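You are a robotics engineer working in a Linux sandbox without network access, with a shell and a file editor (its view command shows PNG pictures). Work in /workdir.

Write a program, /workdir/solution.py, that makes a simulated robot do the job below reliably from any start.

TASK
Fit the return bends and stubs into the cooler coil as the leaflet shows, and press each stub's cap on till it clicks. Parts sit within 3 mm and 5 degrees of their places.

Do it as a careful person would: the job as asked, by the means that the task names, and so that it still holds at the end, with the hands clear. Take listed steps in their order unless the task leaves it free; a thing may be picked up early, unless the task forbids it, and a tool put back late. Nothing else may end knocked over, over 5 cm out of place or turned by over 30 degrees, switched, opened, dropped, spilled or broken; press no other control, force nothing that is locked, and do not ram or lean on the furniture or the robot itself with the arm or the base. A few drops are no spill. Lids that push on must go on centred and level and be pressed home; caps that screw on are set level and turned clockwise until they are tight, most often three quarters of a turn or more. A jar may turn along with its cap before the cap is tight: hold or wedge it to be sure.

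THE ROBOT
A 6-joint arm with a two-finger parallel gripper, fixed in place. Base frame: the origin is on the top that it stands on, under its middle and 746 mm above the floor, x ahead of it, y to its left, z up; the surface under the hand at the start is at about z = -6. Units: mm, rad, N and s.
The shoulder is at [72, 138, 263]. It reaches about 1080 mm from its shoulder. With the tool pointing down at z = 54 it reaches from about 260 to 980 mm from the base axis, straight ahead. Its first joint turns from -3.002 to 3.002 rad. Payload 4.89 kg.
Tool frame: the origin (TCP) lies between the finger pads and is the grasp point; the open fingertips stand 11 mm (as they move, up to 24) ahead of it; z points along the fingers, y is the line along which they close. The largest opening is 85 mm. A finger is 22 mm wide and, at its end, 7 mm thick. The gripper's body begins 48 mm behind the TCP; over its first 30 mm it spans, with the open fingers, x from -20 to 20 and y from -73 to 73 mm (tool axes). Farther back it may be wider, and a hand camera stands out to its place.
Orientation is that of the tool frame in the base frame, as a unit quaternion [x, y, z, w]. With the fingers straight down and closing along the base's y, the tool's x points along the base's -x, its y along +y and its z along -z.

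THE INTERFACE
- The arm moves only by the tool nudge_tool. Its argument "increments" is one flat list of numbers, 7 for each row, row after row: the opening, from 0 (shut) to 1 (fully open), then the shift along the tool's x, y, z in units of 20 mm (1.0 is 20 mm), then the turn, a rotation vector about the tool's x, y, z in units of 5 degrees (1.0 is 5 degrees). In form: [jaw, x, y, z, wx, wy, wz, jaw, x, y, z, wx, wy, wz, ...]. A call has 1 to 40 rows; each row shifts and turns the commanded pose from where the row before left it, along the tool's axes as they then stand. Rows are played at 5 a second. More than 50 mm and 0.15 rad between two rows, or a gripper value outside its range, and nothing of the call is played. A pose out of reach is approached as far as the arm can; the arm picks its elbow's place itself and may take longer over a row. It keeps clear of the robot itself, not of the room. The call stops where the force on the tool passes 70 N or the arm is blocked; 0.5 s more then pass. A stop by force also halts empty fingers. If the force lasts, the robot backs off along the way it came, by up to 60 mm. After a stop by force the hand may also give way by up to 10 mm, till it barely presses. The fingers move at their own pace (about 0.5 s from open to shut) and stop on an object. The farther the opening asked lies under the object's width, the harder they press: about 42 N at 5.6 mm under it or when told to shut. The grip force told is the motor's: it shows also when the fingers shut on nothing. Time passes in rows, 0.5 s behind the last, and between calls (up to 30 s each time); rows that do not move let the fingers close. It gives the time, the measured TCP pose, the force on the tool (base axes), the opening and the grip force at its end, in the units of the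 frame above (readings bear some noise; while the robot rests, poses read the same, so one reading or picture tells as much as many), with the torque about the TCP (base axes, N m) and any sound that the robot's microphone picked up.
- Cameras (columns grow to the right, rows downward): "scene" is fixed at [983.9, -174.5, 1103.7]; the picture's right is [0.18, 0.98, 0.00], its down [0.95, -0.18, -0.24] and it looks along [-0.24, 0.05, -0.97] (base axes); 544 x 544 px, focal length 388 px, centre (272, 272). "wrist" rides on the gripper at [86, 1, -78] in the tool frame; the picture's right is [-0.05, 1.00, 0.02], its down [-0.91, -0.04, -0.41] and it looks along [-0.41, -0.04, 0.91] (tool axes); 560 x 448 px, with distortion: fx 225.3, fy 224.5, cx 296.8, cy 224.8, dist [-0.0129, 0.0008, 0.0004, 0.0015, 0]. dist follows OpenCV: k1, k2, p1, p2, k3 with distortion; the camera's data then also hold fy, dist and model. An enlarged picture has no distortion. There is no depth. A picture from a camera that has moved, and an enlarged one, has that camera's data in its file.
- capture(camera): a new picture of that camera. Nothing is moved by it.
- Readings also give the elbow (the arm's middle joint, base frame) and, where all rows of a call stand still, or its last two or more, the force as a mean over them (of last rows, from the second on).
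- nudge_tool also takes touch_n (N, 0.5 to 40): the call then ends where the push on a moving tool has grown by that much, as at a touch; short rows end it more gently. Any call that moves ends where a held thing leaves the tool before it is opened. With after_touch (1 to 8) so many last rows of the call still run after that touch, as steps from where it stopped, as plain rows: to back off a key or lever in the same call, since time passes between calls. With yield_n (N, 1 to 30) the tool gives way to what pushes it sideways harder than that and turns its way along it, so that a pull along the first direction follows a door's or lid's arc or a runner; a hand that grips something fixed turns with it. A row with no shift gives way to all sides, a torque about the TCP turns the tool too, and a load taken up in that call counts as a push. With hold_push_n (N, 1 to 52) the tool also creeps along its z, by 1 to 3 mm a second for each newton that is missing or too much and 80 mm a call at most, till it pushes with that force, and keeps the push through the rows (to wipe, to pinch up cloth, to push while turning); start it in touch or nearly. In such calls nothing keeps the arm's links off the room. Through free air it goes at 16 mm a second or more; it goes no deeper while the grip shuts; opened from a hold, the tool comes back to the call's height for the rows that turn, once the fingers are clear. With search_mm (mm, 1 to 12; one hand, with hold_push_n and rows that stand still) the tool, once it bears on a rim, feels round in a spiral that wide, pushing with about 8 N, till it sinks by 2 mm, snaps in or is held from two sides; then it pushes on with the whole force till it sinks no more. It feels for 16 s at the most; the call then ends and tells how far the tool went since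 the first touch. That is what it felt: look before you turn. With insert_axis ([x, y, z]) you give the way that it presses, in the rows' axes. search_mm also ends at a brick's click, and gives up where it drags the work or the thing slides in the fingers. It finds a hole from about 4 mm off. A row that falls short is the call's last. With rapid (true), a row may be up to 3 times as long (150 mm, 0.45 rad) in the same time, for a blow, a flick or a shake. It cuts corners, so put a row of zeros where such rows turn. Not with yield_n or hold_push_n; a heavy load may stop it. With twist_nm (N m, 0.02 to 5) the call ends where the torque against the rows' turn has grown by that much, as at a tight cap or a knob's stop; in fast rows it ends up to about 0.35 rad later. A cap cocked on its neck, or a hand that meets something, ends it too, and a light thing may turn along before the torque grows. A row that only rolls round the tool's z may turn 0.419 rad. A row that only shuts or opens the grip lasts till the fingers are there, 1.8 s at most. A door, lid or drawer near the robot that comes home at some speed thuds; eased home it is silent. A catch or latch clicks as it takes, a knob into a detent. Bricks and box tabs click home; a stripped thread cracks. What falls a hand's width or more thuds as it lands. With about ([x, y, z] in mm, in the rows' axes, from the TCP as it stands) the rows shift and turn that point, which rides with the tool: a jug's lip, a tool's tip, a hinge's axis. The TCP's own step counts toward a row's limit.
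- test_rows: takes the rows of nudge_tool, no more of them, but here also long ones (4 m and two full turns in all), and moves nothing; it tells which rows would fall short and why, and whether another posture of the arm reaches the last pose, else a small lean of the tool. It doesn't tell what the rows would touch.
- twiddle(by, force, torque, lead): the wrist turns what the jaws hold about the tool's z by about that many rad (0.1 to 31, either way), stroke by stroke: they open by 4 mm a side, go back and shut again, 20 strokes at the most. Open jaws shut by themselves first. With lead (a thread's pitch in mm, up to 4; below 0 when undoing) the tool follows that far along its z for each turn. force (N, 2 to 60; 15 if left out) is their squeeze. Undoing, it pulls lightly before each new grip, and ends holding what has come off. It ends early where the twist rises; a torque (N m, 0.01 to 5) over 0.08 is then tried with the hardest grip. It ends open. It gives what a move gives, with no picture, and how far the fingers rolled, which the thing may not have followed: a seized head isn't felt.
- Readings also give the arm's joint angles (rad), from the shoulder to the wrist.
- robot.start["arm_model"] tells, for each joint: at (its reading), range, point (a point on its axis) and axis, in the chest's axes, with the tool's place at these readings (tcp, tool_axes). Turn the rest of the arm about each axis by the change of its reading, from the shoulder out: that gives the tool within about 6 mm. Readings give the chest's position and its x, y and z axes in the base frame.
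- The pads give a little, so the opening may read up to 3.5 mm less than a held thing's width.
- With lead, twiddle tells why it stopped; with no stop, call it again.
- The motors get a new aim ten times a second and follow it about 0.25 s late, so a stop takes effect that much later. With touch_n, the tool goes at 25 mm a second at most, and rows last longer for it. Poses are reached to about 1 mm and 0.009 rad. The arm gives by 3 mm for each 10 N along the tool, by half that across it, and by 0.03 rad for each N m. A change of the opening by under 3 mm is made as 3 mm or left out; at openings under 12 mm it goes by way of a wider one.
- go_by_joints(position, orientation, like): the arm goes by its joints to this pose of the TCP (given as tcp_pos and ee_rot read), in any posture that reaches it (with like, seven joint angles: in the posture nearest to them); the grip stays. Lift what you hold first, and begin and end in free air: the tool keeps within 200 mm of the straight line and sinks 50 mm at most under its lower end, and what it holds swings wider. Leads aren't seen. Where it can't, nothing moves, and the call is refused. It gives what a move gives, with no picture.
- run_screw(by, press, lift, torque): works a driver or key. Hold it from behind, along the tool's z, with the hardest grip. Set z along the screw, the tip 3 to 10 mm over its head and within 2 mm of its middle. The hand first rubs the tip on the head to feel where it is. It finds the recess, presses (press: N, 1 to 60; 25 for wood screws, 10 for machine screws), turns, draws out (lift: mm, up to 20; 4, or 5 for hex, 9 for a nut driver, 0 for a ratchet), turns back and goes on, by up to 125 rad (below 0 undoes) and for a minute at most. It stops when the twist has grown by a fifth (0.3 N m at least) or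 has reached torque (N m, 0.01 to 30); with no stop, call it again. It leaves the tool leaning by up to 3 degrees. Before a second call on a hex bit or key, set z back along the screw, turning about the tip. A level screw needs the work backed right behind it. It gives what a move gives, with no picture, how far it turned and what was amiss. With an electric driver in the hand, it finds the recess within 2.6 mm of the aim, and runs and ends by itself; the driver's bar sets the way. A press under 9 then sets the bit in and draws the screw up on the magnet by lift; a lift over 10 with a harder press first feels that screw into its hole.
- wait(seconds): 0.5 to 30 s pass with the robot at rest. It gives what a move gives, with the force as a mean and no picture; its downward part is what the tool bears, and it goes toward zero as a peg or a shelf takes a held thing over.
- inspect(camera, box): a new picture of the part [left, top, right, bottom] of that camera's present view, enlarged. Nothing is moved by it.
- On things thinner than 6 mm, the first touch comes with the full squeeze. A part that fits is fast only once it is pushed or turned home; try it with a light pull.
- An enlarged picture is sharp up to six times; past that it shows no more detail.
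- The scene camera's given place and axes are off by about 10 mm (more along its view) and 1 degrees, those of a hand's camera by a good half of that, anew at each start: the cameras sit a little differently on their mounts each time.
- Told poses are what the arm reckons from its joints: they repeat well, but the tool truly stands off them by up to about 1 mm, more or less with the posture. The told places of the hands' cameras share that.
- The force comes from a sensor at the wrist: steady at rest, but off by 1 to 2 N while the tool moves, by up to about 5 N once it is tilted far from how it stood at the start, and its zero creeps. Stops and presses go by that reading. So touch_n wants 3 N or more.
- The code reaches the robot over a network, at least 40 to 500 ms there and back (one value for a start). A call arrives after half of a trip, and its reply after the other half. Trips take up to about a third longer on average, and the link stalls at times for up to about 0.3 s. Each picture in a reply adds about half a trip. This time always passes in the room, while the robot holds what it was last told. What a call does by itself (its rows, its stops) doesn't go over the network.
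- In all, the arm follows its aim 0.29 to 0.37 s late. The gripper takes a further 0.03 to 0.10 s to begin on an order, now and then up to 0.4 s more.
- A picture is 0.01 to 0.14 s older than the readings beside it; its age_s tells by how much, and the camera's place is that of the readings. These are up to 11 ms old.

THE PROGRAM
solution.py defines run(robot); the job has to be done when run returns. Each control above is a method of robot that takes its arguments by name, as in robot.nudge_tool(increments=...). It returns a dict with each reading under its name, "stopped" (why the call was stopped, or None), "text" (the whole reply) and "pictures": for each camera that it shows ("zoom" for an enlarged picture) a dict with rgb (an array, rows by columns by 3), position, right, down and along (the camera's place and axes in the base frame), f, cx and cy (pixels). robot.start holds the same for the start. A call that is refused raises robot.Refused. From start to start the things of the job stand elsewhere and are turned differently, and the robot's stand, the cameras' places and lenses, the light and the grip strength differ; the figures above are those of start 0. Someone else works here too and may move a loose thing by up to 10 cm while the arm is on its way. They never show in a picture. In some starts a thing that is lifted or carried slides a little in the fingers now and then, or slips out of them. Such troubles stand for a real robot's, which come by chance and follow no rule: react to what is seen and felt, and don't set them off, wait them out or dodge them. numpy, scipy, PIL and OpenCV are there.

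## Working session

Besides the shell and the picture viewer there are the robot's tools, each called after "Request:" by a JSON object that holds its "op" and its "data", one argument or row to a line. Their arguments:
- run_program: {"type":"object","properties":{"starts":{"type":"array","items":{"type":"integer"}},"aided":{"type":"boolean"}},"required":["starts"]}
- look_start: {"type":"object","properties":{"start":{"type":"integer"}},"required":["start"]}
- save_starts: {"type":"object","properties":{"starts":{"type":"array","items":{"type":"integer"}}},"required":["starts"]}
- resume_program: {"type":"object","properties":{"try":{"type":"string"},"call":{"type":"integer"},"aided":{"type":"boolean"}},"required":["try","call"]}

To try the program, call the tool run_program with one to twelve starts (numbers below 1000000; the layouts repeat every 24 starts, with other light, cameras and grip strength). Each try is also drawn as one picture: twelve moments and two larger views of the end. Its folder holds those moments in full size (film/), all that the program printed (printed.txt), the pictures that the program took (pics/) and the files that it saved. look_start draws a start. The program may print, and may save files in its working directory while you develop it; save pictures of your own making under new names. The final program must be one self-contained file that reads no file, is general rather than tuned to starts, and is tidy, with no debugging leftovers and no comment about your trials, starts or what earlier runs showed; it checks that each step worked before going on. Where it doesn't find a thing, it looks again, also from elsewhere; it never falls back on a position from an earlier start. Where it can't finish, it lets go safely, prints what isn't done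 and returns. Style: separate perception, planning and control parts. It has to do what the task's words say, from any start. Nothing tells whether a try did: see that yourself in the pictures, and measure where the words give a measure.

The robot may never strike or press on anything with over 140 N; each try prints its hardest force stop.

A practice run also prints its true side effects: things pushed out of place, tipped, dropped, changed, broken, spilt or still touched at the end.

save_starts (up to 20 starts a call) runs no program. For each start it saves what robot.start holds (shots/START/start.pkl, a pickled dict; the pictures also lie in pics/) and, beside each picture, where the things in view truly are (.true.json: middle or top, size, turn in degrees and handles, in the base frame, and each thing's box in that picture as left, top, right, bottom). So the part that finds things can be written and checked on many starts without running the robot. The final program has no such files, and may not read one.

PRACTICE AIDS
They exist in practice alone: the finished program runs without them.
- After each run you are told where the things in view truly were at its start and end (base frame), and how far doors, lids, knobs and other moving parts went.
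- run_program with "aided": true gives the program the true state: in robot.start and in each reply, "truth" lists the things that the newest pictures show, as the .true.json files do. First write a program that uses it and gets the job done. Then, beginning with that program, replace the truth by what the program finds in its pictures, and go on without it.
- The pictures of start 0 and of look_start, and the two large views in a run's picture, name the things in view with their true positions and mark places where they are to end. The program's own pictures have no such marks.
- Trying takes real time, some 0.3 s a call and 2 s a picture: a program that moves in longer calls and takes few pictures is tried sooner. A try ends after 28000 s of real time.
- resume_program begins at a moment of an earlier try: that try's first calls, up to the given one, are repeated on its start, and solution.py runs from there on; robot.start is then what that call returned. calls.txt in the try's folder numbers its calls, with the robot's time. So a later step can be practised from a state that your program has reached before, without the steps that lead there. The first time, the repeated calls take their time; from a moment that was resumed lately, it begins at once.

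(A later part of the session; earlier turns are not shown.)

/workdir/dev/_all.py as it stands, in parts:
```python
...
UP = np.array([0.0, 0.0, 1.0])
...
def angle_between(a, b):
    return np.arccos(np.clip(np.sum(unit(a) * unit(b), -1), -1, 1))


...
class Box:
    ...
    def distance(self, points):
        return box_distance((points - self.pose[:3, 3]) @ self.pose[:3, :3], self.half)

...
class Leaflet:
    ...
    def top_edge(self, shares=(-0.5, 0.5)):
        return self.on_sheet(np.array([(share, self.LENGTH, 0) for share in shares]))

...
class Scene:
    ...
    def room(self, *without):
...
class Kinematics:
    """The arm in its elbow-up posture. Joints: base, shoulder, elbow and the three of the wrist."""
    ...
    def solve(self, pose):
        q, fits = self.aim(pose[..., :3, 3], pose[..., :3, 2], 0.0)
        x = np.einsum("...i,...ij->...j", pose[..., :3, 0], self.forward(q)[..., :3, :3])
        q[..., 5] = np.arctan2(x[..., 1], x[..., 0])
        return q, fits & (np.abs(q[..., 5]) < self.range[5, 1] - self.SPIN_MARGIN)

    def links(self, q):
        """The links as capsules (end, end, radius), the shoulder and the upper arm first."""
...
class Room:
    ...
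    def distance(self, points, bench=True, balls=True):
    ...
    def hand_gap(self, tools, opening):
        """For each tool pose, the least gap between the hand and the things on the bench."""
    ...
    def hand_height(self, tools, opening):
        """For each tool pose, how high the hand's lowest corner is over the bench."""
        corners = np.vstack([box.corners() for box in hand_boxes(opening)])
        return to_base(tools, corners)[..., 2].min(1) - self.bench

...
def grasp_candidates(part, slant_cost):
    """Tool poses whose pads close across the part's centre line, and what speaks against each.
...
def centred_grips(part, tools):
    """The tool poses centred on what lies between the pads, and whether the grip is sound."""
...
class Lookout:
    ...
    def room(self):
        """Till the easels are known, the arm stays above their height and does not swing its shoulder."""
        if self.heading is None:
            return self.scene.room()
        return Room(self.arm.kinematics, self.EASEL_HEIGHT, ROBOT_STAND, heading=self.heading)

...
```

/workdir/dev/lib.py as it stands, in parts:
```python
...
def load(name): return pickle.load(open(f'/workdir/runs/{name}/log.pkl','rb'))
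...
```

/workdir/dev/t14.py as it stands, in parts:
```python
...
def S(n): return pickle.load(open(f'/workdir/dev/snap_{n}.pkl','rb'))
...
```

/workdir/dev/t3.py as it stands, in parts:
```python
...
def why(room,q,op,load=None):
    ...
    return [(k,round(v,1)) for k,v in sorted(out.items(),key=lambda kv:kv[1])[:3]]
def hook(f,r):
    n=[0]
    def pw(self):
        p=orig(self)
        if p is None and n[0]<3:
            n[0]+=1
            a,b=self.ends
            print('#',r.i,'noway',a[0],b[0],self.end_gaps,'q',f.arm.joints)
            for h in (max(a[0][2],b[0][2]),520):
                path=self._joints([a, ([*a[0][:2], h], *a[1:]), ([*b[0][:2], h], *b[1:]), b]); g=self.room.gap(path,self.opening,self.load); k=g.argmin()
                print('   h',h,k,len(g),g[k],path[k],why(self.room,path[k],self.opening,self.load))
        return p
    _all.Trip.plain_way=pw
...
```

```bash
cd /workdir && cat dev/src/60_ctl.py && sed -n 1,330p dev/src/70_job.py
```

```text
# ======================================================================================
# Control
# ======================================================================================


class Trouble(Exception):
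    """A step did not work out."""


class Arm:
    """Moves the tool and takes pictures. Keeps the commanded pose, from which rows are counted."""

    STRIDE, LOADED_STRIDE, ROW_TURN, MAX_ROWS = 46.0, 25.0, 0.14, 40

    def __init__(self, robot):
        self.robot = robot
        self.kinematics = Kinematics(robot.start)
        self._read(robot.start)
        self.aim = self.pose
        self.jaw = min(self.opening, FULL_OPENING)
        self.mounts = {"wrist": Mount(), "scene": Mount()}
        self.frames = {name: View(robot.start["pictures"][name], mount) for name, mount in self.mounts.items()}
        self.camera_on_tool = inverse(self.pose) @ self.frames["wrist"].told
        self.heard = []

    def _read(self, reply):
        self.pose = make_pose(Rotation.from_quat(reply["ee_rot"]).as_matrix(), reply["tcp_pos"])
        self.joints = np.array(reply["joint angles"], float)[Kinematics.JOINTS]
        self.opening, self.squeeze = float(reply["opening"]), float(reply["gripper_force"])
        self.force = np.array(reply.get("mean force", reply["contact_force"]), float)
        self.stopped = reply["stopped"] or next((line for line in reply["text"].splitlines() if "out of reach" in line), None)

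    def play(self, poses, **options):
        """Moves the commanded pose through these poses, a row each; tells whether all were played."""
        for first in range(0, len(poses), self.MAX_ROWS):
            batch = np.array([self.aim, *poses[first:first + self.MAX_ROWS]])
            steps = inverse(batch[:-1]) @ batch[1:]
            rows = np.column_stack([np.full(len(steps), self.jaw / FULL_OPENING), steps[:, :3, 3] / 20,
                                    to_rotvec(steps[:, :3, :3]) / np.radians(5)])
            reply = self.robot.nudge_tool(increments=rows.round(5).ravel().tolist(), **options)
            self._read(reply)
            self.heard += [line for line in reply["text"].splitlines() if line.startswith("heard")]
            if self.stopped:
                self.aim = self.pose
                return False
            self.aim = batch[-1]
        return True

    def follow(self, path, stride):
        """Plays a path of joints in rows of up to stride mm, shorter where it bends."""
        poses = self.kinematics.forward(path)
        poses = poses[np.append(norm(np.diff(path, axis=0)) > 1e-6, True)]
        kept, last = [], self.aim
        for i, pose in enumerate(poses[:-1]):
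            step = inverse(last) @ poses[i + 1]
            heading = pose[:3, 3] - last[:3, 3]
            onward = poses[min(i + 2, len(poses) - 1), :3, 3] - pose[:3, 3]
            corner = min(norm(heading), norm(onward)) > 3 and angle_between(heading, onward) > 0.9
            if corner or norm(step[:3, 3]) > stride or norm(to_rotvec(step[:3, :3])) > self.ROW_TURN:
                kept.append(pose)
                last = pose
        corners = [self.aim, *kept, poses[-1]]
        return self.play([pose for a, b in zip(corners, corners[1:]) for pose in self._between(a, b, stride)])

    def _between(self, start, goal, step):
        shift = goal[:3, 3] - start[:3, 3]
        rotvec = to_rotvec(start[:3, :3].T @ goal[:3, :3])
        count = int(max(norm(shift) / step, norm(rotvec) / self.ROW_TURN)) + 1
        shares = np.arange(1, count + 1)[:, None] / count
        return make_pose(start[:3, :3] @ from_rotvec(shares * rotvec), start[:3, 3] + shares * shift)

    def line(self, goal, step=25.0, rest=0, **options):
        """Moves the commanded pose straight to a goal, by step mm a row."""
        return self.play([*self._between(self.aim, goal, step), *[goal] * rest], **options)

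    def shift(self, shift, step=10.0, **options):
        return self.line(shifted(self.aim, shift), step, **options)

    def back_off(self, distance):
        return self.line(backed(self.aim, distance), 10.0)

    def settle(self, goal, tolerance=0.3):
        """Trims the commanded pose till the measured one is at a goal close by."""
        for _ in range(5):
            shift = goal[:3, 3] - self.pose[:3, 3]
            rotvec = to_rotvec(goal[:3, :3] @ self.pose[:3, :3].T)
            if norm(shift * [1, 1, 0.5]) + 30 * norm(rotvec) < tolerance:
                break
            if not self.line(make_pose(from_rotvec(0.8 * rotvec) @ self.aim[:3, :3], self.aim[:3, 3] + 0.8 * shift)):
                raise Trouble(f"the arm stopped ({self.stopped})")

    def holds(self):
        return self.squeeze > 3 and self.opening > 7

    def clicked(self):
        return any("snap" in sound or "click" in sound for sound in self.heard)

    def grip(self, opening):
        self.jaw = opening
        self.play([self.aim] * 2)

    def feel_down(self, force):
        """Pushes straight down, feeling round for a hole, till the tool sinks no more."""
        self.play([self.aim] * 5, hold_push_n=force, search_mm=5, insert_axis=(-UP @ self.aim[:3, :3]).round(4).tolist())
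        self.aim = self.pose

    def travel(self, room, goal, load=None, risk=None):
        """Goes to a pose in free air by a way that keeps clear of the room; with a load, by a low way of little risk."""
        joints, fits = self.kinematics.solve(goal)
        path = Trip(room, self.joints, joints, max(self.opening, self.jaw), load).way(risk) if fits else None
        if path is None:
            raise Trouble("there is no clear way for the arm")
        if not self.follow(path, self.STRIDE if load is None else self.LOADED_STRIDE):
            raise Trouble(f"the arm stopped on its way ({self.stopped})")

    def look(self, target, radius, camera="wrist"):
        """An enlarged view of a ball about a target."""
        frame = copy.copy(self.frames[camera])
        if camera == "wrist":
            frame.told = self.pose @ self.camera_on_tool
        sight = tool_axes(unit(target - frame.eye), 0.0)
        pixels = frame.project(target + circle(radius, 16) @ sight.T)
        low = np.clip(pixels.min(0), 0, frame.size - 40)
        return self.enlarge(camera, [*low, *np.clip(pixels.max(0), low + 40, frame.size)])

    def enlarge(self, camera, box):
        reply = self.robot.inspect(camera=camera, box=[int(round(edge)) for edge in box])
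        return View(reply["pictures"]["zoom"], self.mounts[camera], gripper_boxes(self.opening, self.pose))


class Lookout:
    """Takes the cameras where they are needed and keeps the scene up to date."""

    USUAL_RIM = 89.0
    EASEL_HEIGHT = 310.0
    EASEL_PLACES = (((0, 260, 0), (190, 110), 0.36), ((30, 875, np.pi), (230, 150), 0.66))
    CALIBRATION = ((260, 0.0, 0.0, 1.6), (170, 0.35, 1.6, 0.8), (260, 0.6, 0.0, 0.0),
                   (170, 0.0, 0.0, -0.8), (260, 0.6, -1.6, -1.2), (200, 0.45, 3.1, -1.8))

    def __init__(self, arm):
        self.arm = arm
        self.scene = None
        self.heading = arm.joints[0]
        self.sightings = []

    def room(self):
        """Till the easels are known, the arm stays above their height and does not swing its shoulder."""
        if self.heading is None:
            return self.scene.room()
        return Room(self.arm.kinematics, self.EASEL_HEIGHT, ROBOT_STAND, heading=self.heading)

    def withdraw(self):
        """Draws the hand up and in, without a swing of the first joint."""
        arm, room = self.arm, self.room()
        postures = np.array([raised_joints(arm.joints[0], lean) for lean in (-0.15, 0.1, 0.35, -0.4)])
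        arm.travel(room, arm.kinematics.forward(postures[np.minimum(room.arm_gap(postures), 20).argmax()]))

    def view(self, target, radius, distance, fault=None, spin=None):
        """A view of a ball from a side that has not been used for it; fault(eye) tells what speaks against an eye."""
        arm, room = self.arm, self.room()
        if self.heading is None:
            ranges, sights = distance * 1.35 ** np.arange(4), cone(np.radians([0, 14, 27, 38, 50]), 12)
        else:
            ranges, sights = distance * 1.2 ** np.arange(7), cone(np.radians([0, 14, 26, 36, 44, 51, 57]), 20)
        eyes = (target - ranges[ranges < 1000, None, None] * sights).reshape(-1, 3)
        sights = unit(target - eyes)
        costs = 2.5 * np.log(norm(eyes - target) / distance) + [fault(eye) if fault else 0 for eye in eyes]
        used = [sight for place, sight in self.sightings if norm(place - target) < 15]
        for age, sight in enumerate(reversed(used[-4:] if spin is None else [])):
            costs += 4 * 0.5 ** age * ramp(angle_between(sights, sight), 0.85, 0)
        poses = plan_viewpoint(room, arm.camera_on_tool[:3, 3], arm.joints, arm.jaw, target, radius, eyes, costs, spin)
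        for pose in itertools.islice(poses, 8):
            with contextlib.suppress(Trouble):
                arm.travel(room, pose)
                arm.play([arm.aim])
                view = arm.look(target, radius)
                self.sightings.append((target, unit(target - view.eye)))
                return view
        raise Trouble("the camera can't be brought to look at a place")

    def scene_views(self):
        for x, y in ((122, 122), (0, 0), (244, 0), (0, 244), (244, 244)):
            yield self.arm.enlarge("scene", [x, y, x + 300, y + 300])

    def spot_coil(self):
        """Finds the coil roughly: with the scene camera, else with the hand camera from several places."""
        self.withdraw()
        places = (turn(2, a) @ [620, 0, self.USUAL_RIM] for a in (0, -0.6, 0.6, -1.2, 1.2))
        best = 0.4, None
        for view in itertools.chain(self.scene_views(), (self.view(place, 300, 560) for place in places)):
            best = max(best, find_coil(view, self.USUAL_RIM), key=lambda found: found[0])
            if best[0] > 0.65:
                break
        if best[1] is None:
            raise Trouble("the coil is not to be seen")
        self.scene = Scene(self.arm.kinematics, best[1])

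    def spot_easels(self):
        """Finds the easels that stand behind the coil, from high up, with a first calibration of the camera."""
        scene = self.scene
        with contextlib.suppress(Trouble):
            self.calibrate(2.0)
        for (x, y, yaw), reach, swing in self.EASEL_PLACES:
            width = scene.easels[0].width if scene.easels else Leaflet.USUAL_WIDTH
            guess = Leaflet(*scene.on_bench(x, y), scene.coil.values[3] + yaw, width)
            easel = self.locate_easel(guess, reach, swing, bool(scene.easels))
            if easel:
                scene.easels.append(easel)
            elif not scene.easels:
                raise Trouble("the leaflet is not to be seen")
        self.heading = None

    def locate_easel(self, guess, reach, swing, sized=True):
        line_maps = []
        for count in range(1, 6):
            line_maps.append(LineMap(self.view(at(guess.pose, (0, 100, 110)), 260 + reach[0] / 2, 560)))
            if count >= 3:
                support, easel = find_easel(line_maps, guess, reach, swing, sized)
                DBG("easel", support, easel.values[[0, 1, 3]])
                if support > 0.42:
                    return easel
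        return None

    def calibrate(self, distance=1.0):
        """Measures the coil and the hand camera's mount together, from views with the hand turned all ways."""
        scene, mount = self.scene, self.arm.mounts["wrist"]
        for _ in range(3):
            views = [self.view(scene.coil.pose[:3, 3], 200, 420, self.hiding(scene.coil.sockets))]
            quality, coil = find_coil(views[0], scene.coil.values[2])
            if quality < 0.4:
                continue
            middle = coil.pose[:3, 3]
            outward = np.arctan2(*(middle - self.arm.kinematics.shoulder)[1::-1])
            for length, lean, side, spin in self.CALIBRATION:
                sight = turn(2, outward + side) @ [np.sin(lean), 0, -np.cos(lean)]
                views.append(self.view(middle, 135, length * distance, lambda eye: 3 * angle_between(middle - eye, sight), spin))
            coil, error, misfit = fit_coil_and_mount(views, coil)
            if distance == 1 or misfit > 0.6: DBG("calibrated", coil.values, error, misfit)
            if misfit < 0.6 * distance:
                mount.set(error)
                mount.cast = colour_cast(views[0], coil)
                scene.coil, scene.kit = coil, Kit(coil.scale)
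                return
        raise Trouble("the coil's sockets can't be measured")

    def hiding(self, points):
        """How much speaks against an eye for seeing some points: things in between, or too steep a look."""
        boxes = self.scene.clutter().boxes
        points = points[np.min([box.distance(points) for box in boxes], 0) > 0]

        def fault(eye):
            if not len(points):
                return 0.0
            hidden = np.min([box.entry(eye, points) for box in boxes], 0) < 1
            return 6 * hidden.mean() + 1.5 * abs(angle_between(eye - points.mean(0), UP) - 0.45)

        return fault

    def read_leaflet(self):
        """Reads the plan till two views agree; gives its links and whether the long stub goes in at IN."""
        scene, readings = self.scene, {}
        for _ in range(6):
            easel = scene.easels[0]
            target, facing = easel.on_sheet(np.array([[0.1, 0.17, 0]]))[0], easel.sheet[:3, 2]
            view = self.view(target, 190, 380, lambda eye: 3 * angle_between(eye - target, facing))
            found = find_leaflet(view, easel.pose[:3, 3] * [1, 1, 0] + scene.coil.bench * UP, 330)
            if found:
                scene.easels[0], links = found
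                readings.setdefault(links, []).append(view)
                if len(readings[links]) == 2:
                    return links, long_stub_at_inlet(readings[links], scene.easels[0])
        raise Trouble("the leaflet can't be read")

    def area_views(self, middle, count):
        span = np.linspace(-120, 120, 7)
        fault = self.hiding(middle + level_grid(span, span, 15).reshape(-1, 3) @ self.scene.coil.pose[:3, :3].T)
        views = []
        for _ in range(count):
            try:
                views.append(self.view(middle + 25 * UP, 200, 390, fault))
            except Trouble as trouble:
                DBG("no view", middle, trouble)
                break
        return views

    def survey(self):
        """Looks over the whole bench for loose parts."""
        scene = self.scene
        middles = [scene.on_bench(x, y) for x, y in ((-390, -65), (-390, 185), (-130, 185), (-130, -65),
                                                     (130, -65), (130, 185), (390, 185), (390, -65))]
        views = [view for middle in middles for view in self.area_views(middle, 2)]
        scene.update_parts(views, scene.on_bench(0, 0), np.inf)
        DBG("survey", DBG_parts(scene))

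    def rescan(self, place):
        """Looks again at the bench round a place."""
        middle = np.array([*place[:2], self.scene.coil.bench])
        views = self.area_views(middle, 3)
        if views:
            self.scene.update_parts(views, middle, 220)
        DBG("rescan", place.astype(int), DBG_parts(self.scene))

    def examine(self, part, fit):
        """Measures a part's pose from close by with fit(views, part, clutter); also gives wide views from the same places."""
        clutter = self.scene.clutter(part)
        full = 2 * len(part.shape.line) + 32
        fitted = part

        def fault(eye):
            points, normals = outline(fitted, eye)
            beside = points + 1.5 * normals
            clear = ~clutter.confuses(eye, beside) & (np.min([box.entry(eye, beside) for box in clutter.boxes], 0) > 1)
            sight = unit(eye - fitted.middle)
            shows_no_end = part.shape.is_cap and abs(sight @ fitted.pose[:3, 2]) < 0.4
            return 4 * (1 - clear.sum() / full) + 1.5 * abs(angle_between(sight, UP) - 0.6) + shows_no_end

        close, wide = [], []
        for _ in range(3):
            close.append(self.view(part.middle, 62, 220, fault))
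            wide.append(self.arm.look(part.middle, 170))
            if len(close) >= 2:
                fitted = fit(close, part, clutter)
                if (fitted.match > 0.8 and fitted.tilt < 0.3) or fitted.match < 0.35:
                    break
        if fitted.match < 0.8 or fitted.offset_from(part) > 3 or fitted.tilt > 0.3: DBG("examined", part.shape.name, fitted.middle, fitted.match, "tilt", np.degrees(fitted.tilt), "moved", fitted.offset_from(part))
        return fitted, wide


class Fitter:
    """Does the job: clears the way, fits the parts step by step, checks them and tidies up."""

    GOOD_MATCH = 0.65
    SQUEEZE = 3.0

    def __init__(self, robot):
        self.arm = Arm(robot)
        self.lookout = Lookout(self.arm)
        self.steps = []
        self.held = None
        self.sight_error = np.eye(4)
        self.homes = []
        self.postures = np.zeros((0, 6))
        self.setbacks = []

    @property
    def scene(self):
        return self.lookout.scene

    def prepare(self):
        lookout = self.lookout
        lookout.spot_coil()
        lookout.spot_easels()
        corners = np.array([self.scene.on_bench(x, y) for x in (-480, 0, 480) for y in (-120, 150)])
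        headings = self.arm.kinematics.aim(corners, np.tile(-UP, (len(corners), 1)), 0.0)[0][:, 0]
        headings = [*headings[norm(corners - self.arm.kinematics.shoulder * [1, 1, 0]) > 280], self.arm.joints[0]]
        self.make_room(np.array([raised_joints(h) for h in np.linspace(min(headings), max(headings), 24)]))
        lookout.calibrate()
        self.steps = plan_seats(self.scene.coil, self.scene.kit, *lookout.read_leaflet())
        lookout.survey()

    # ------------------------------------------------------------ easels

    def make_room(self, postures):
        """Moves aside the easels that the arm would touch in these postures; tells whether any was moved."""
        scene, count = self.scene, len(self.homes)
        self.postures = np.vstack([self.postures, postures])
        for index in np.repeat(range(len(scene.easels)), 2)[::-1]:
            easel = scene.easels[index]
            if Room(scene.kinematics, -np.inf, easel.boxes()).gap(postures, 30.0).min() > 15:
                continue
            views = [v for x in (-300, 300) for v in self.lookout.area_views(at(easel.pose, (x, 130, 0)), 2)]
            scene.update_ground(views + self.lookout.area_views(at(easel.pose, (0, 300, 0)), 2))
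            shift = plan_easel_shift(scene, easel, self.postures)
            DBG("shift easel", index, easel.values, shift and (shift[0].values.round(2), shift[1].grips))
            if shift:
                self.homes.append((index, easel))
                self.move_easel(index, *shift)
        return len(self.homes) > count

    def carry_easel(self, easel, goal, tool):
        arm = self.arm
        arm.jaw = EASEL_OPENING
        arm.travel(self.scene.room(), backed(tool, APPROACH + 15))
        try:
            if not arm.line(tool, 5.0, touch_n=5):
                raise Trouble("the hand met the easel too early")
            for opening in (30.0, 15.0, 0.0):
                arm.grip(opening)
            arm.shift(EASEL_LIFT * UP, 4.0)
            arm.play([change @ arm.aim for change in easel_way(easel, goal, int(goal.offset_from(easel) / 12) + 2)])
            arm.shift(-EASEL_LIFT * UP, 3.0, touch_n=15)
        finally:
            arm.grip(EASEL_OPENING)
            arm.back_off(APPROACH + 15)

    def push_easel(self, easel, goal, tool):
        arm, shift = self.arm, goal.middle - easel.middle
        arm.jaw = 0.0
        arm.travel(self.scene.room(), tool)
        arm.shift(shift + 0.7 * EASEL_RUN_UP * unit(shift), 4.0, touch_n=15)
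        arm.shift(-EASEL_RUN_UP * unit(shift))

    def move_easel(self, index, goal, hold):
        scene = self.scene
        (self.carry_easel if hold.grips else self.push_easel)(scene.easels[index], goal, hold.tool)
        scene.easels[index] = goal
        with contextlib.suppress(Trouble):
            scene.easels[index] = (self.lookout.locate_easel(goal, (50, 50), 0.2)
                                   or self.lookout.locate_easel(goal, (250, 200), 0.8) or goal)

    def put_easels_back(self):
        scene = self.scene
        while self.homes:
            index, home = self.homes.pop()
            for _ in range(3):
                easel = scene.easels[index]
                if norm(easel.middle - home.middle) < 20 and easel.offset_from(home) < 45:
                    break
                hold = plan_easel_grip(scene, easel, home) or plan_easel_push(scene, easel, home)
                if not hold:
                    raise Trouble("an easel can't be put back")
                self.move_easel(index, home, hold)

    # ------------------------------------------------------------ one part

    def confirm(self, part, fit):
        """The part's pose by fit(view, clutter) in one more picture from where the hand is, if that shows it."""
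        view = self.arm.look(part.middle, 30 + part.shape.height / 2)
        clutter = self.scene.clutter(part)
        count = outline_match([view], part, clutter)[1, 0]
        if count < 12:
            DBG("confirm: unseen")
            return part
        seen = fit(view, clutter)
        if seen.offset_from(part) > 2 or seen.match < 0.7: DBG("confirm", seen.match, count, (inverse(self.arm.pose) @ seen.pose - inverse(self.arm.pose) @ part.pose)[:3, 3])
        if seen.match < 0.5 * count / (count + 6):
            raise Trouble(f"the {part.shape.name} is not where it was")
        return seen

    def confirm_loose(self, part):
        """Also notes how far off the part looks from here, so that this is not taken for a slide later."""
        seen = self.confirm(part, lambda view, clutter: fit_part([view], part, clutter, (1.0, 0.3, 1.0), 0.01, self.arm.pose))
        self.sight_error = inverse(part.pose) @ seen.pose

    def pick(self, part, plan):
        arm, scene = self.arm, self.scene
        arm.jaw = 2 * part.shape.radius + JAW_PLAY
        arm.travel(scene.room(), backed(plan.pick, APPROACH))
        arm.settle(backed(plan.pick, APPROACH), 0.8)
        self.confirm_loose(part)
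        if not arm.shift(APPROACH * plan.pick[:3, 2], 5.0, touch_n=6) and norm(arm.pose[:3, 3] - plan.pick[:3, 3]) > 2:
            raise Trouble(f"the fingers met something beside the {part.shape.name}")
        arm.settle(plan.pick, 0.6)
        self.confirm_loose(part)
        arm.grip(gripped_width(part, arm.pose) - self.SQUEEZE)
        if not arm.holds() or arm.opening > 2 * part.shape.radius + 3.5:
            raise Trouble(f"the fingers did not close on the {part.shape.name}")
        scene.parts.remove(part)
        self.held = Part(part.shape, inverse(arm.pose) @ part.pose)
        arm.shift(LIFT * UP, 6.0, rest=1)
```

```bash
cd /workdir && sed -n 331,600p dev/src/70_job.py; sed -n '/^class Ground/,$p' dev/src/30_parts.py
```

```text
        self.check_hold()

    def check_hold(self):
        """Makes sure that the part is still in the fingers, and sees whether it has turned or slid."""
        arm, shape = self.arm, self.held.shape
        if not arm.holds():
            raise Trouble(f"the {shape.name} slipped out of the fingers")
        shares = (0.25, 0.5, 0.75, 1) if shape.span and abs(self.held.pose[1, 1]) < np.cos(0.04) else ()
        guesses = [Part(shape, arm.pose @ squared_up(shape, self.held.pose, share) @ self.sight_error) for share in (0, *shares)]
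        seen = self.confirm(guesses[0], lambda view, clutter: fit_held_part(view, guesses, clutter, arm.pose))
        self.held = Part(shape, inverse(arm.pose) @ seen.pose @ inverse(self.sight_error))

    def carry_over(self, goal, height):
        """Brings the held part to a height over a goal; gives the tool pose that puts it at the goal."""
        arm, scene = self.arm, self.scene
        arm.travel(scene.room(), shifted(goal @ inverse(self.held.pose), height * UP), self.held.balls(),
                   lambda places: fall_risk(scene.coil, places))
        arm.play([arm.aim])
        self.check_hold()
        return goal @ inverse(self.held.pose)

    def release(self):
        arm, opening = self.arm, 2 * self.held.shape.radius + JAW_PLAY
        arm.grip(opening)
        self.held = None
        arm.back_off(APPROACH)

    def let_down(self, depth, step):
        """Lowers the held part till it touches, and lets it go there."""
        arm = self.arm
        arm.shift(-depth * UP, step, touch_n=3)
        self.scene.parts.append(Part(self.held.shape, arm.pose @ self.held.pose))
        DBG("set down", self.scene.parts[-1].middle)
        self.release()

    def set_down(self):
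        """Stands the held part on a bare place of the bench, else lays it there."""
        arm, scene, shape = self.arm, self.scene, self.held.shape
        for lying in (False, True):
            goal = plan_placing(scene.room(), self.held, *plan_rest_poses(scene, Part(shape, arm.pose @ self.held.pose), lying))
            if goal is not None:
                break
        else:
            raise Trouble(f"there is no place to set the {shape.name} down")
        above = shifted(self.carry_over(goal, LIFT), 6 * UP)
        arm.line(above, 8.0)
        arm.settle(above, 0.8)
        self.let_down(10, 0.8)

    def insert(self, goal):
        """Lowers the held part into its seat, feeling round for the mouth where it bears on the rim."""
        arm = self.arm
        depth = Coil.SEAT_DEPTH * self.scene.coil.scale
        self.carry_over(goal, LIFT + 6)
        arm.heard.clear()
        for force in (10, 14, 22):
            place = goal @ inverse(self.held.pose)
            above = shifted(place, (depth + 7) * UP)
            arm.line(above, 6.0)
            arm.settle(above, 0.5)
            arm.shift(-(depth + 13) * UP, 1.5, touch_n=4)
            if arm.holds() and arm.pose[2, 3] - place[2, 3] > 3:
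                DBG("feel", arm.pose[2, 3] - place[2, 3])
                arm.grip(0.0)
                arm.feel_down(force)
                DBG(" felt", arm.pose[:3, 3] - place[:3, 3])
            if not arm.holds() or arm.pose[2, 3] - place[2, 3] < 0.45 * depth:
                return self.release()
            arm.shift((depth + 6) * UP, 6.0, rest=1)
            self.check_hold()
        raise Trouble(f"the {self.held.shape.name} does not go in")

    def press(self, part, force):
        """Presses on a part's top with the shut fingertips, till it clicks or the force is reached."""
        arm, scene = self.arm, self.scene
        directions = cone(np.radians([0, 6, 12]), 8)
        axes = tool_axes(directions[:, None], np.arange(16)[None] * np.pi / 8).reshape(-1, 3, 3)
        tools = backed(make_pose(axes, part.top), fingertip(0.0))
        costs = crampedness(scene.room(part), tools, 0.0) + 5 * angle_between(axes[..., 2], -UP)
        costs += 0.05 * np.abs(arm.kinematics.solve(tools)[0][:, 5] - arm.joints[5])
        if not np.isfinite(costs.min()):
            raise Trouble(f"the {part.shape.name} can't be pressed")
        tool = tools[costs.argmin()]
        arm.jaw = 0.0
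        arm.travel(scene.room(), shifted(tool, 20 * UP))
        arm.settle(shifted(tool, 20 * UP), 0.6)
        resting = arm.force[2]
        arm.shift(-30 * UP, 2.0, touch_n=5)
        first = arm.pose[2, 3]
        for _ in range(14):
            if arm.clicked() or arm.force[2] - resting > force:
                break
            arm.shift(-2 * UP, 1.0)
        DBG("pressed", first - tool[2, 3], arm.pose[:3, 3] - tool[:3, 3], arm.force, arm.heard)
        arm.line(shifted(tool, 30 * UP), 6.0)
        return arm.clicked()

    def click_cap(self, seat):
        """Presses a cap that sits on its stub till it clicks."""
        scene = self.scene
        for force in (48, 58):
            if self.arm.clicked() or self.press(scene.seated[seat], force):
                return
        scene.parts.append(scene.seated.pop(seat))
        raise Trouble(f"the {seat.shape.name} did not click")

    def check_seat(self, seat):
        """Looks at a part that was put in its seat, presses it home where needed, and notes how it sits."""
        scene = self.scene
        for _ in range(2):
            scene.seated[seat] = seat
            part = scene.seated[seat] = self.lookout.examine(seat, functools.partial(fit_part, tilt=0.03))[0]
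            if part.match > self.GOOD_MATCH and part.offset_from(seat) < (4.5 if seat.shape.is_cap else 2.5):
                return
            if part.match < self.GOOD_MATCH or part.offset_from(seat) > 10:
                break
            self.press(part, 45)
        del scene.seated[seat]
        scene.parts.append(part)
        raise Trouble(f"the {seat.shape.name} does not sit right")

    def free_part(self, part):
        """Clears the way to a part that can't be taken: moves an easel, or sets a neighbour aside."""
        scene = self.scene
        plan = plan_transfer(scene.room(part, *scene.easels), part, part.pose[None])
        if plan and self.make_room(scene.kinematics.solve(np.array([plan.pick, backed(plan.pick, APPROACH)]))[0]):
            return
        for other in sorted(scene.parts, key=lambda p: norm(p.middle - part.middle))[1:]:
            if norm(other.middle - part.middle) < 110 and plan_move(scene, other, []):
                return self.move_part(other, [])
        raise Trouble(f"the {part.shape.name} is out of reach")

    def move_part(self, known, seats):
        """Takes a loose part to one of some seats, or a stage of the way there."""
        scene, lookout = self.scene, self.lookout
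        part, wide = lookout.examine(known, fit_cap if known.shape.is_cap else fit_part)
        scene.parts.remove(known)
        if part.match < self.GOOD_MATCH:
            raise Trouble(f"the {part.shape.name} is not where it was")
        scene.parts.append(part)
        scene.update_ground(wide)
        missed = scene.missed_parts(wide)
        if missed:
            return lookout.rescan(missed[0].middle)
        goals = np.reshape([equal_poses(part.shape, seat.pose) for seat in seats], (-1, 4, 4))
        move = plan_move(scene, part, goals)
        if move is None:
            return self.free_part(part)
        plan, direct = move
        self.pick(part, plan)
        goal = plan_placing(scene.room(), self.held, goals) if direct else None
        if goal is None:
            return self.set_down()
        self.insert(goal)
        seat = min(seats, key=Part(part.shape, goal).offset_from)
        self.check_seat(seat)
        if seat.shape.is_cap:
            self.click_cap(seat)

    # ------------------------------------------------------------ the whole job

    def next_part(self, seats):
        """The loose part to take next: a sure one that has given no trouble, the farthest first."""
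        def rank(part):
            troubles = sum(norm(place - part.middle) < 25 for place in self.setbacks)
            return troubles + 4 * max(0.75 - part.match, 0) - norm(part.middle[:2]) / 2000

        return min((p for p in self.scene.parts if any(p.shape is seat.shape for seat in seats)), key=rank, default=None)

    def free_hand(self):
        """Sets down what the fingers hold, else lowers it where it is; opens them and backs away."""
        arm = self.arm
        if self.held and arm.holds():
            with contextlib.suppress(Trouble):
                return self.set_down()
        if self.held and arm.holds():
            return self.let_down(arm.pose[2, 3] - self.scene.coil.bench, 2.0)
        self.held = None
        arm.grip(min(max(arm.jaw, arm.opening + JAW_PLAY if arm.jaw == 0 else 0), FULL_OPENING))
        if arm.pose[2, 3] < 200:
            arm.back_off(APPROACH)

    def do_step(self, seats):
        scene, surveys = self.scene, 0
        for _ in range(4 * len(seats) + 8):
            empty = [seat for seat in seats if seat not in scene.seated]
            part = self.next_part(empty)
            if not empty or (part is None and surveys == 2):
                return
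            if part is None:
                surveys += 1
                self.lookout.survey()
                continue
            try:
                self.move_part(part, [seat for seat in empty if seat.shape is part.shape])
            except Trouble as trouble:
                print(f"Looking again: {trouble}.")
                place = self.arm.pose[:3, 3] if self.held else part.middle
                self.setbacks.append(part.middle)
                self.free_hand()
                self.lookout.rescan(place)

    def recheck(self):
        """Looks over the fitted parts once more; those that have left their seats count as loose again."""
        scene = self.scene
        top = scene.coil.pose[:3, 3] + 25 * UP
        views = [self.lookout.view(top, 170, 330, self.lookout.hiding(scene.coil.sockets)) for _ in range(3)]
        for seat, part in list(scene.seated.items()):
            if scene.shown_share(views, part) < 0.5:
                DBG("recheck", seat.shape.name, scene.shown_share(views, part))
                with contextlib.suppress(Trouble):
                    self.check_seat(seat)

    def fit_parts(self):
        self.prepare()
        *tubes, caps = self.steps
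        seated = self.scene.seated
        for _ in range(2):
            for seats in tubes:
                self.do_step(seats)
            self.do_step([cap for stub, cap in zip(tubes[-1], caps) if stub in seated])
            count = len(seated)
            self.recheck()
            if len(seated) == count:
                break

    def run(self):
        for stage in (self.fit_parts, self.free_hand, self.put_easels_back, self.lookout.withdraw):
            try:
                stage()
            except Trouble as trouble:
                print(f"Given up: {trouble}.")
        left = [seat.shape.name for seats in self.steps for seat in seats if seat not in self.scene.seated]
        if left or not self.steps:
            print("Not fitted:", ", ".join(left) or "all parts")
        else:
            print("All parts are fitted.")


def run(robot):
    Fitter(robot).run()
class Ground:
    """A map of the bench: which cells are bare, and which lie under a blue rack."""

    def __init__(self, coil):
        self.cells = to_base(coil.pose, level_grid(np.arange(-700, 701, 9), np.arange(-280, 1100, 9), 0).reshape(-1, 3))
        self.bare = np.zeros(len(self.cells), bool)
        self.rack = self.bare.copy()

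    def update(self, views, clutter, level):
        self.cells[:, 2] = level
        seen, bare, blue = np.zeros((3, len(self.cells)), bool)
        for view in views:
            shown = clutter.shows(view, self.cells) & (view.pixel_size(self.cells) < 2.5)
            shown &= angle_between(view.eye - self.cells, UP) < 1.0
            seams = disc(np.clip(4.5 / view.pixel_size(view.on_level(view.size / 2, level)), 3, 8))
            light = cv2.medianBlur(cv2.morphologyEx(view.log_channel(1), cv2.MORPH_CLOSE, seams), 5)
            contrast = view.sample(cv2.morphologyEx(light, cv2.MORPH_GRADIENT, disc(3)), self.cells)
            cool, warm = (view.sample(view.tint(colour), self.cells) for colour in ("blue", "copper"))
            lit = view.sample(light, self.cells) > np.median(light) - 0.65
            seen |= shown
            bare |= shown & lit & (contrast < 0.25) & (-0.12 < cool) & (cool < 0.18) & (warm < 0.1)
            blue |= shown & (cool > 0.2)
        self.bare[seen] = bare[seen]
        self.rack = (self.rack | blue) & ~bare


class Scene:
    """What the robot knows of the things on the bench. The first easel holds the coil's leaflet."""

    def __init__(self, kinematics, coil):
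        self.kinematics, self.coil = kinematics, coil
        self.kit = Kit(coil.scale)
        self.ground = Ground(coil)
        self.easels, self.parts = [], []
        self.seated = {}

    def on_bench(self, x, y):
        return at(self.coil.pose, (x, y, self.coil.bench - self.coil.pose[2, 3]))

    def _solids(self, without):
        boxes = ROBOT_STAND + self.coil.boxes() + [b for e in self.easels if e not in without for b in e.boxes()]
        return boxes, [self.coil.balls()] + [p.balls() for p in (*self.parts, *self.seated.values()) if p not in without]

    def clutter(self, *without):
        boxes, balls = self._solids(without)
        return Clutter(boxes, [*balls, self.coil.rim_balls()], [easel.board() for easel in self.easels])

    def room(self, *without):
        boxes, balls = self._solids(without)
        ribs = self.ground.cells[self.ground.rack]
        for part in self.parts:
            ribs = ribs[cKDTree(part.balls()[:, :2]).query(ribs[:, :2])[0] > (30 if part.shape.colour == "blue" else 12)]
        if self.ground not in without:
            balls.append(make_balls(ribs + 10 * UP, 8.0))
        return Room(self.kinematics, self.coil.bench, boxes, balls)

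    def update_ground(self, views):
        self.ground.update(views, self.clutter(), self.coil.bench)

    def shown_share(self, views, part):
        """How much of a part's outline the views confirm; all of it if they don't tell."""
        hits, seen = outline_match(views, part, self.clutter(part)).sum(1)
        return hits / seen if seen > 30 else 1.0

    def missed_parts(self, views):
        """The loose parts that these views ought to show, but don't."""
        return [part for part in self.parts if self.shown_share(views, part) < 0.3]

    def update_parts(self, views, middle, radius):
        """Brings the loose parts round a point up to date, on the bench and on top of the coil."""
        area = Box(self.coil.pose, (-620, -260, -200), (620, 470, 200))
        top = Box(self.coil.pose, (-140, -115, -200), (140, 115, 200))
        clutter = self.clutter(*self.parts)
        found = []
        for region, level in ((area, self.coil.bench), (top, self.coil.plate)):
            found += find_parts(views, self.kit.shapes, clutter.with_balls(p.balls() for p in found), level,
                                lambda p: (region.distance(p) < 0) & (norm((p - middle)[:, :2]) < radius))
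        kept = [Part(p.shape, p.pose, min(p.match, self.shown_share(views, p) + 0.15)) for p in self.parts]
        self.parts = []
        for part in sorted(found + kept, key=weight, reverse=True):
            if part.match > 0.45 and not any(map(part.overlaps, self.parts)):
                self.parts.append(part)
        self.update_ground(views)
```

```bash
cd /workdir && python - <<'E'
s=open('dev/t3.py').read()
open('dev/t3.py','w').write(s[:s.index('def hook')])
E
python dev/t14.py
```

```text
020_start8_750 [ 329.63 -525.13    5.84] [[-14.73 124.63 -82.66]]
  z [-0.   -0.14 -0.99] x [ 0.01  0.99 -0.14] H -0.0 A 37.3 (9, 8.2) 0.27 [inf] height
  z [-0.   -0.28 -0.96] x [ 0.    0.96 -0.28] H -0.1 A 45.3 (0, 14.4) 0.28 [inf] height
  z [-0.04 -0.13 -0.99] x [ 0.22  0.97 -0.14] H -0.1 A 37.1 (6, 3.6) 0.5 [inf] height
  z [ 0.04 -0.13 -0.99] x [-0.21  0.97 -0.14] H -0.2 A 36.5 (9, 1.7) 0.03 [inf] height
020_start17_491 [ 716.17 -173.91    7.35] [[-159.42   67.42  -73.69]]
  z [ 0.35  0.2  -0.91] x [-0.32 -0.89 -0.32] H 12.6 A 23.8 (6, 6.3) -1.77 [0.14] hand
  z [ 0.35  0.2  -0.91] x [0.32 0.89 0.32] H 12.6 A 23.8 (7, 6.3) 1.37 [0.14] hand
  z [ 0.24  0.14 -0.96] x [0.38 0.9  0.22] H 15.2 A 57.0 (0, 5.9) 1.43 [0.17] hand
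  z [ 0.24  0.14 -0.96] x [-0.38 -0.9  -0.22] H 15.2 A 57.0 (1, 5.9) -1.71 [0.17] hand
[array([510.47, -82.98,  -8.86,   0.84, 427.18]), array([143.04, 442.02,  -9.21,   3.46, 422.73])]
[-0.11  1.41  0.64  2.84  1.49  0.49] [('hand', np.float64(6.3)), ('link2/box4', np.float64(10.0)), ('arm', np.float64(10.0))]
370 11.84939908833828 [442.63  96.86 321.22]
[-0.11  1.26  0.88  2.93  1.49  0.49] [('hand', np.float64(9.2)), ('link0/box8', np.float64(41.4)), ('height', np.float64(52.5))]
0 59.61557648284668 [ 75.5  137.03 262.9 ]
[array([570.15,  35.22,  -5.28,   0.87, 453.48]), array([ 90.99, 501.22,  -4.69,   3.92, 454.06])]
[-0.01  1.31  0.55  1.57  2.04  2.22] [('hand', np.float64(-9.6)), ('height', np.float64(2.5)), ('link0/box8', np.float64(15.7))]
350 26.07562090414301 [404.1  134.48 353.11]
[0.01 1.35 0.38 1.42 2.03 2.25] [('link0/box8', np.float64(15.2)), ('arm', np.float64(17.5)), ('link2/box4', np.float64(17.6))]
370 17.33233016617973 [423.36 142.47 346.85]
```

```bash
cd /workdir && cat > dev/t15.py <<'E'
from t14 import *
sc,p,goals,out,m,post=S('020_start8_750'); room=sc.room(p)
print(sc.coil.scale,sc.coil.bench,len(p.shape.line),p.foot,p.tilt,p.match)
T,c=grasp_candidates(p,0.6); q,f=sc.kinematics.solve(T); k=np.flatnonzero(f&(angle_between(T[:,:3,2],-UP)<0.45))
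t,s=centred_grips(p,T[k]); op=2*p.shape.radius+12
H=room.hand_height(t,op); G=room.hand_gap(t,op)
print(len(t),s.sum(),H[s].max(),((H>1.2)&(G>1.5)).sum(),((H>1.2)&(G>1.5)&s).sum())
E
cd dev && python t15.py; cd ..; cat dev/lib.py dev/rec.py; ls -d */ | head; ls tries 2>/dev/null| tail -12
```

```text
0.9304395482349893 -0.17534861239481359 5 -1.8844152371124825 0.02813007738920308 0.8928571428571429
3220 1662 1.2266859119696498 94 0
import glob, pickle, sys, os
_src = ''.join(open(f).read() for f in sorted(glob.glob('/workdir/dev/src/*.py')))
open('/workdir/dev/_all.py','w').write(_src)
sys.path.insert(0,'/workdir/dev')
from _all import *
np.set_printoptions(precision=2, suppress=True, linewidth=170)
def load(name): return pickle.load(open(f'/workdir/runs/{name}/log.pkl','rb'))
def save(name, rgb): cv2.imwrite(f'/workdir/v/{name}.png', np.clip(rgb,0,255).astype(np.uint8)[...,::-1] if rgb.ndim==3 else np.clip(rgb,0,255).astype(np.uint8))
def mont(name, ims, cols, w):
    out=[]
    for im in ims:
        im=np.clip(np.asarray(im),0,255).astype(np.uint8)
        if im.ndim==2: im=np.dstack([im]*3)
        out.append(cv2.resize(im,(w,int(im.shape[0]*w/im.shape[1])),interpolation=cv2.INTER_AREA if w<im.shape[1] else cv2.INTER_CUBIC))
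    H=max(i.shape[0] for i in out)
    out=[np.vstack([i,np.zeros((H-i.shape[0],w,3),np.uint8)]) for i in out]
    while len(out)%cols: out.append(np.zeros((H,w,3),np.uint8))
    save(name,np.vstack([np.hstack(out[i:i+cols]) for i in range(0,len(out),cols)]))
def views_of(log, mounts=None):
    mounts = mounts or {'wrist':Mount(),'scene':Mount()}
    out={}; 
    for i,(n,kw,o) in enumerate(log):
        if 'ee_rot' in o: pose=make_pose(Rotation.from_quat(o['ee_rot']).as_matrix(),o['tcp_pos']); op=o['opening']
        if n=='inspect':
            v=View(o['pictures']['zoom'],mounts[kw['camera']],gripper_boxes(op,pose)); v.tool=pose; v.cam=kw['camera']; v.truth=o.get('truth'); v.opening=op; out[i]=v
    return out
def overlay(v, parts, cl, half=60, size=300, reach=3, mask=True):
    p=parts[0]; c=v.project(p.middle); h=half/v.pixel_size(p.middle); k=size/(2*h)
    A=np.array([[k,0,size/2-k*c[0]],[0,k,size/2-k*c[1]]])
    im=cv2.warpAffine(np.clip(v.rgb,0,255).astype(np.uint8),A,(size,size),flags=cv2.INTER_CUBIC)
    t=cv2.warpAffine(v.tint(p.shape.colour),A,(size,size)); m=np.dstack([np.clip(t*400,0,255),(t>View.TINTED)*120,np.clip(t*400,0,255)])
    for p in parts:
        P,N,O=find_edges(v,p,cl,reach)
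        for a,n,o in zip(P,N,O):
            q=A@[*v.project(a),1]; cv2.circle(im,(int(q[0]*8),int(q[1]*8)),8,(0,255,0) if np.isfinite(o) else (255,0,255),-1,cv2.LINE_AA,3)
            if np.isfinite(o):
                r=A@[*v.project(a+o*n),1]; cv2.line(im,(int(q[0]*8),int(q[1]*8)),(int(r[0]*8),int(r[1]*8)),(255,255,0),1,cv2.LINE_AA,3)
    return [im,m] if mask else [im]
def truth_near(o, pos, r=60):
    return [(t['name'],[int(x) for x in t['centre']],t.get('yaw'),t.get('tilt')) for t in (o.get('truth') or []) if norm(np.array(t['centre'])-pos)<r]
import _all
class Done(Exception): pass
class Replay:
    class Refused(Exception): pass
    def __init__(s, log, upto=10**9): s.log=log; s.start=log[0][2]; s.i=0; s.upto=upto
    def __getattr__(s, name):
        def call(**kw):
            s.i+=1
            if s.i>s.upto or s.i>=len(s.log) or s.log[s.i][0]!=name: raise Done(s.i)
            return s.log[s.i][2]
        return call
def replay(log, upto=10**9, hook=None, quiet=True):
    r=Replay(log,upto); _all.DBG=(lambda *a:None) if quiet else (lambda *a:print('#',r.i,*a)); _all.DBG_parts=lambda s:''
    f=Fitter(r)
    if hook: hook(f,r)
    try: f.run()
    except Done as d: print('replayed to',d)
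    return f


import pickle as _pickle, time as _time, traceback as _tb, sys as _sys
class _Rec:
    def __init__(s, robot):
        s._r = robot; s.start = robot.start; s.Refused = robot.Refused; s.log = [('start', {}, robot.start)]
    def __getattr__(s, name):
        f = getattr(s._r, name)
        def call(**kw):
            o = f(**kw); s.log.append((name, kw, o))
            hs = [l for l in o['text'].splitlines() if l.startswith('heard')]
            if hs or (o['stopped'] and 'as much as was asked' not in o['stopped'] and 'it sank' not in o['stopped']) or 'out of reach' in o['text']:
                print('   #%d' % (len(s.log) - 1), hs, (o['stopped'] or 'OUT OF REACH' * ('out of reach' in o['text'])).split(';')[0], o.get('tcp_pos'))
            return o
        return call
_run = run
_REC = [None]
def DBG(*a):
    print('#%d' % (len(_REC[0].log) - 1), *[np.round(x, 2).tolist() if isinstance(x, (np.ndarray, float, np.floating)) else x for x in a])
def run(robot):
    r = _REC[0] = _Rec(robot); t = _time.process_time(); out = _sys.stdout
    with open('dbg.txt', 'w') as f:
        import builtins; p = builtins.print; globals()['print'] = lambda *a: p(*a, file=f)
        try: _run(r)
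        except Exception: print(_tb.format_exc()); p('CRASH')
        finally:
            _pickle.dump(r.log, open('log.pkl', 'wb')); print('cpu', round(_time.process_time() - t), 'calls', len(r.log))
def DBG_parts(scene):
    n = [sum(p.shape is s for p in (*scene.parts, *scene.seated)) for s in scene.kit.shapes]
    return str(n) + ' '.join('%s%s m%.2f t%d' % (p.shape.name, p.middle.astype(int), p.match, np.degrees(p.tilt)) for p in scene.parts if p.match < 0.7 or p.tilt > 0.3)
dev/
pics/
runs/
shots/
start0/
v/
```

```bash
cd /workdir && cat > dev/t15.py <<'E'
from t14 import *
for run,snap in (('020_start15','020_start15_124'),('020_start13','020_start13_919')):
    log=load(run); sc=S(snap)[0]; room=sc.room(*sc.parts)
    print([ (t['name'],t.get('centre'),t.get('size'),t.get('yaw')) for t in log[0][2]['truth'] if 'leaf' in t['name'] or 'easel' in t['name'] or 'card' in t['name']])
    print(sc.easels[0].middle, sc.easels[0].top_edge())
    n=0
    for i,(name,kw,o) in enumerate(log):
        if o.get('stopped') and 'blocked' in o['stopped'] and n<4:
            n+=1
            q=np.array(o['joint angles'])[Kinematics.JOINTS]
            print(i,o['stopped'][:150],o['tcp_pos'],q,why(room,q,28))
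            for L in (1,2,3):
                a,b,r=sc.kinematics.links(q[None])[L]; P=np.linspace(a[0],b[0],43); d=room.distance(P,False,False); print('   ',L,d.argmin(),round(d.min()-r,1),P[d.argmin()])
E
cd dev && python t15.py; cd ..; ls runs/020_start15 runs/020_start15/film
```

```text
[('die set leaflet', [174.0, 345.0, 125.0], [424.0, 195.0, 268.0], -162.0)]
[435.92 -15.75  -8.86] [[ 251.64 -137.17  261.2 ]
 [ 537.73  180.06  261.2 ]]
129 stopped in row 1: the arm was blocked (upper arm on something outside); the commanded pose is now the measured one [1079.6, 41.2, 67.8] [-0.11  1.38  0.66  2.84  1.49  0.49] [('link2/box4', np.float64(22.9)), ('arm', np.float64(22.9)), ('link1/box4', np.float64(24.0))]
    1 37 23.8 [440.65  96.7  333.18]
    2 42 22.9 [491.7  106.15 342.68]
    3 42 74.5 [822.72 -77.3  164.35]
243 stopped in row 1: the arm was blocked (upper arm on something outside); the commanded pose is now the measured one [1081.5, 39.7, 70.6] [-0.11  1.39  0.56  2.63  1.51  0.48] [('link2/box4', np.float64(21.2)), ('arm', np.float64(21.2)), ('link1/box4', np.float64(22.6))]
    1 37 22.5 [440.73  97.43 331.71]
    2 42 21.2 [491.8  106.98 341.01]
    3 0 88.2 [476.07 -38.17 341.01]
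268 stopped in row 1: the arm was blocked (upper arm on something outside); the commanded pose is now the measured one [1079.1, 40.1, 65.8] [-0.11  1.38  0.66  2.83  1.5   0.49] [('link2/box4', np.float64(22.9)), ('arm', np.float64(22.9)), ('link1/box4', np.float64(24.0))]
    1 37 23.8 [440.65  96.7  333.18]
    2 42 22.9 [491.7  106.15 342.68]
    3 42 74.9 [822.9  -77.32 164.7 ]
291 stopped in row 1: the arm was blocked (upper arm on something outside); the commanded pose is now the measured one [1079.8, 41.0, 67.4] [-0.11  1.38  0.66  2.84  1.49  0.49] [('link2/box4', np.float64(22.9)), ('arm', np.float64(22.9)), ('link1/box4', np.float64(24.0))]
    1 37 23.8 [440.65  96.7  333.18]
    2 42 22.9 [491.7  106.15 342.68]
    3 42 74.5 [822.72 -77.3  164.35]
[('coil leaflet', [488.0, 105.0, 138.0], [454.0, 208.0, 287.0], 50.0), ('die set leaflet', [163.0, 415.0, 138.0], [454.0, 208.0, 287.0], -135.0)]
[488.63 103.86  -5.28] [[297.5  -31.61 281.41]
 [589.58 315.27 281.41]]
927 stopped in row 5: the arm was blocked (upper arm on something outside); the commanded pose is now the measured one [896.5, 40.2, 89.6] [0.02 1.33 0.33 1.37 2.03 2.25] [('link0/box8', np.float64(15.2)), ('link2/box4', np.float64(21.5)), ('arm', np.float64(21.5))]
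    1 36 21.4 [412.05 143.81 348.2 ]
    2 42 21.5 [470.84 159.75 362.39]
    3 0 92.7 [473.18  13.73 362.39]
954 stopped in row 5: the arm was blocked (upper arm on something outside); the commanded pose is now the measured one [898.4, 41.2, 89.3] [0.02 1.34 0.33 1.38 2.03 2.25] [('link0/box8', np.float64(15.1)), ('link2/box4', np.float64(19.9)), ('arm', np.float64(19.9))]
    1 37 20.1 [422.09 144.33 349.11]
    2 42 19.9 [471.07 160.17 360.73]
    3 0 91.8 [473.56  14.15 360.73]
981 stopped in row 5: the arm was blocked (upper arm on something outside); the commanded pose is now the measured one [899.5, 41.8, 93.2] [0.02 1.34 0.31 1.37 2.03 2.26] [('link0/box8', np.float64(15.1)), ('link2/box4', np.float64(19.5)), ('arm', np.float64(19.5))]
    1 37 19.7 [422.18 144.33 348.75]
    2 42 19.5 [471.17 160.17 360.32]
    3 0 91.6 [473.65  14.15 360.32]
1010 stopped in row 5: the arm was blocked (upper arm on something outside); the commanded pose is now the measured one [898.9, 39.5, 89.6] [0.02 1.34 0.31 1.37 2.03 2.25] [('link0/box8', np.float64(15.2)), ('link2/box4', np.float64(17.9)), ('arm', np.float64(17.9))]
    1 37 18.1 [422.66 143.98 347.29]
    2 42 17.9 [471.72 159.76 358.66]
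    3 0 91.0 [474.05  13.74 358.66]
runs/020_start15:
calls.txt
dbg.txt
film
film.png
log.pkl
pics
printed.txt
solution.py

runs/020_start15/film:
00_0s.png
01_46s.png
02_99s.png
03_165s.png
04_292s.png
05_450s.png
06_696s.png
07_860s.png
08_1062s.png
09_1309s.png
10_1615s.png
11_1923s.png
```

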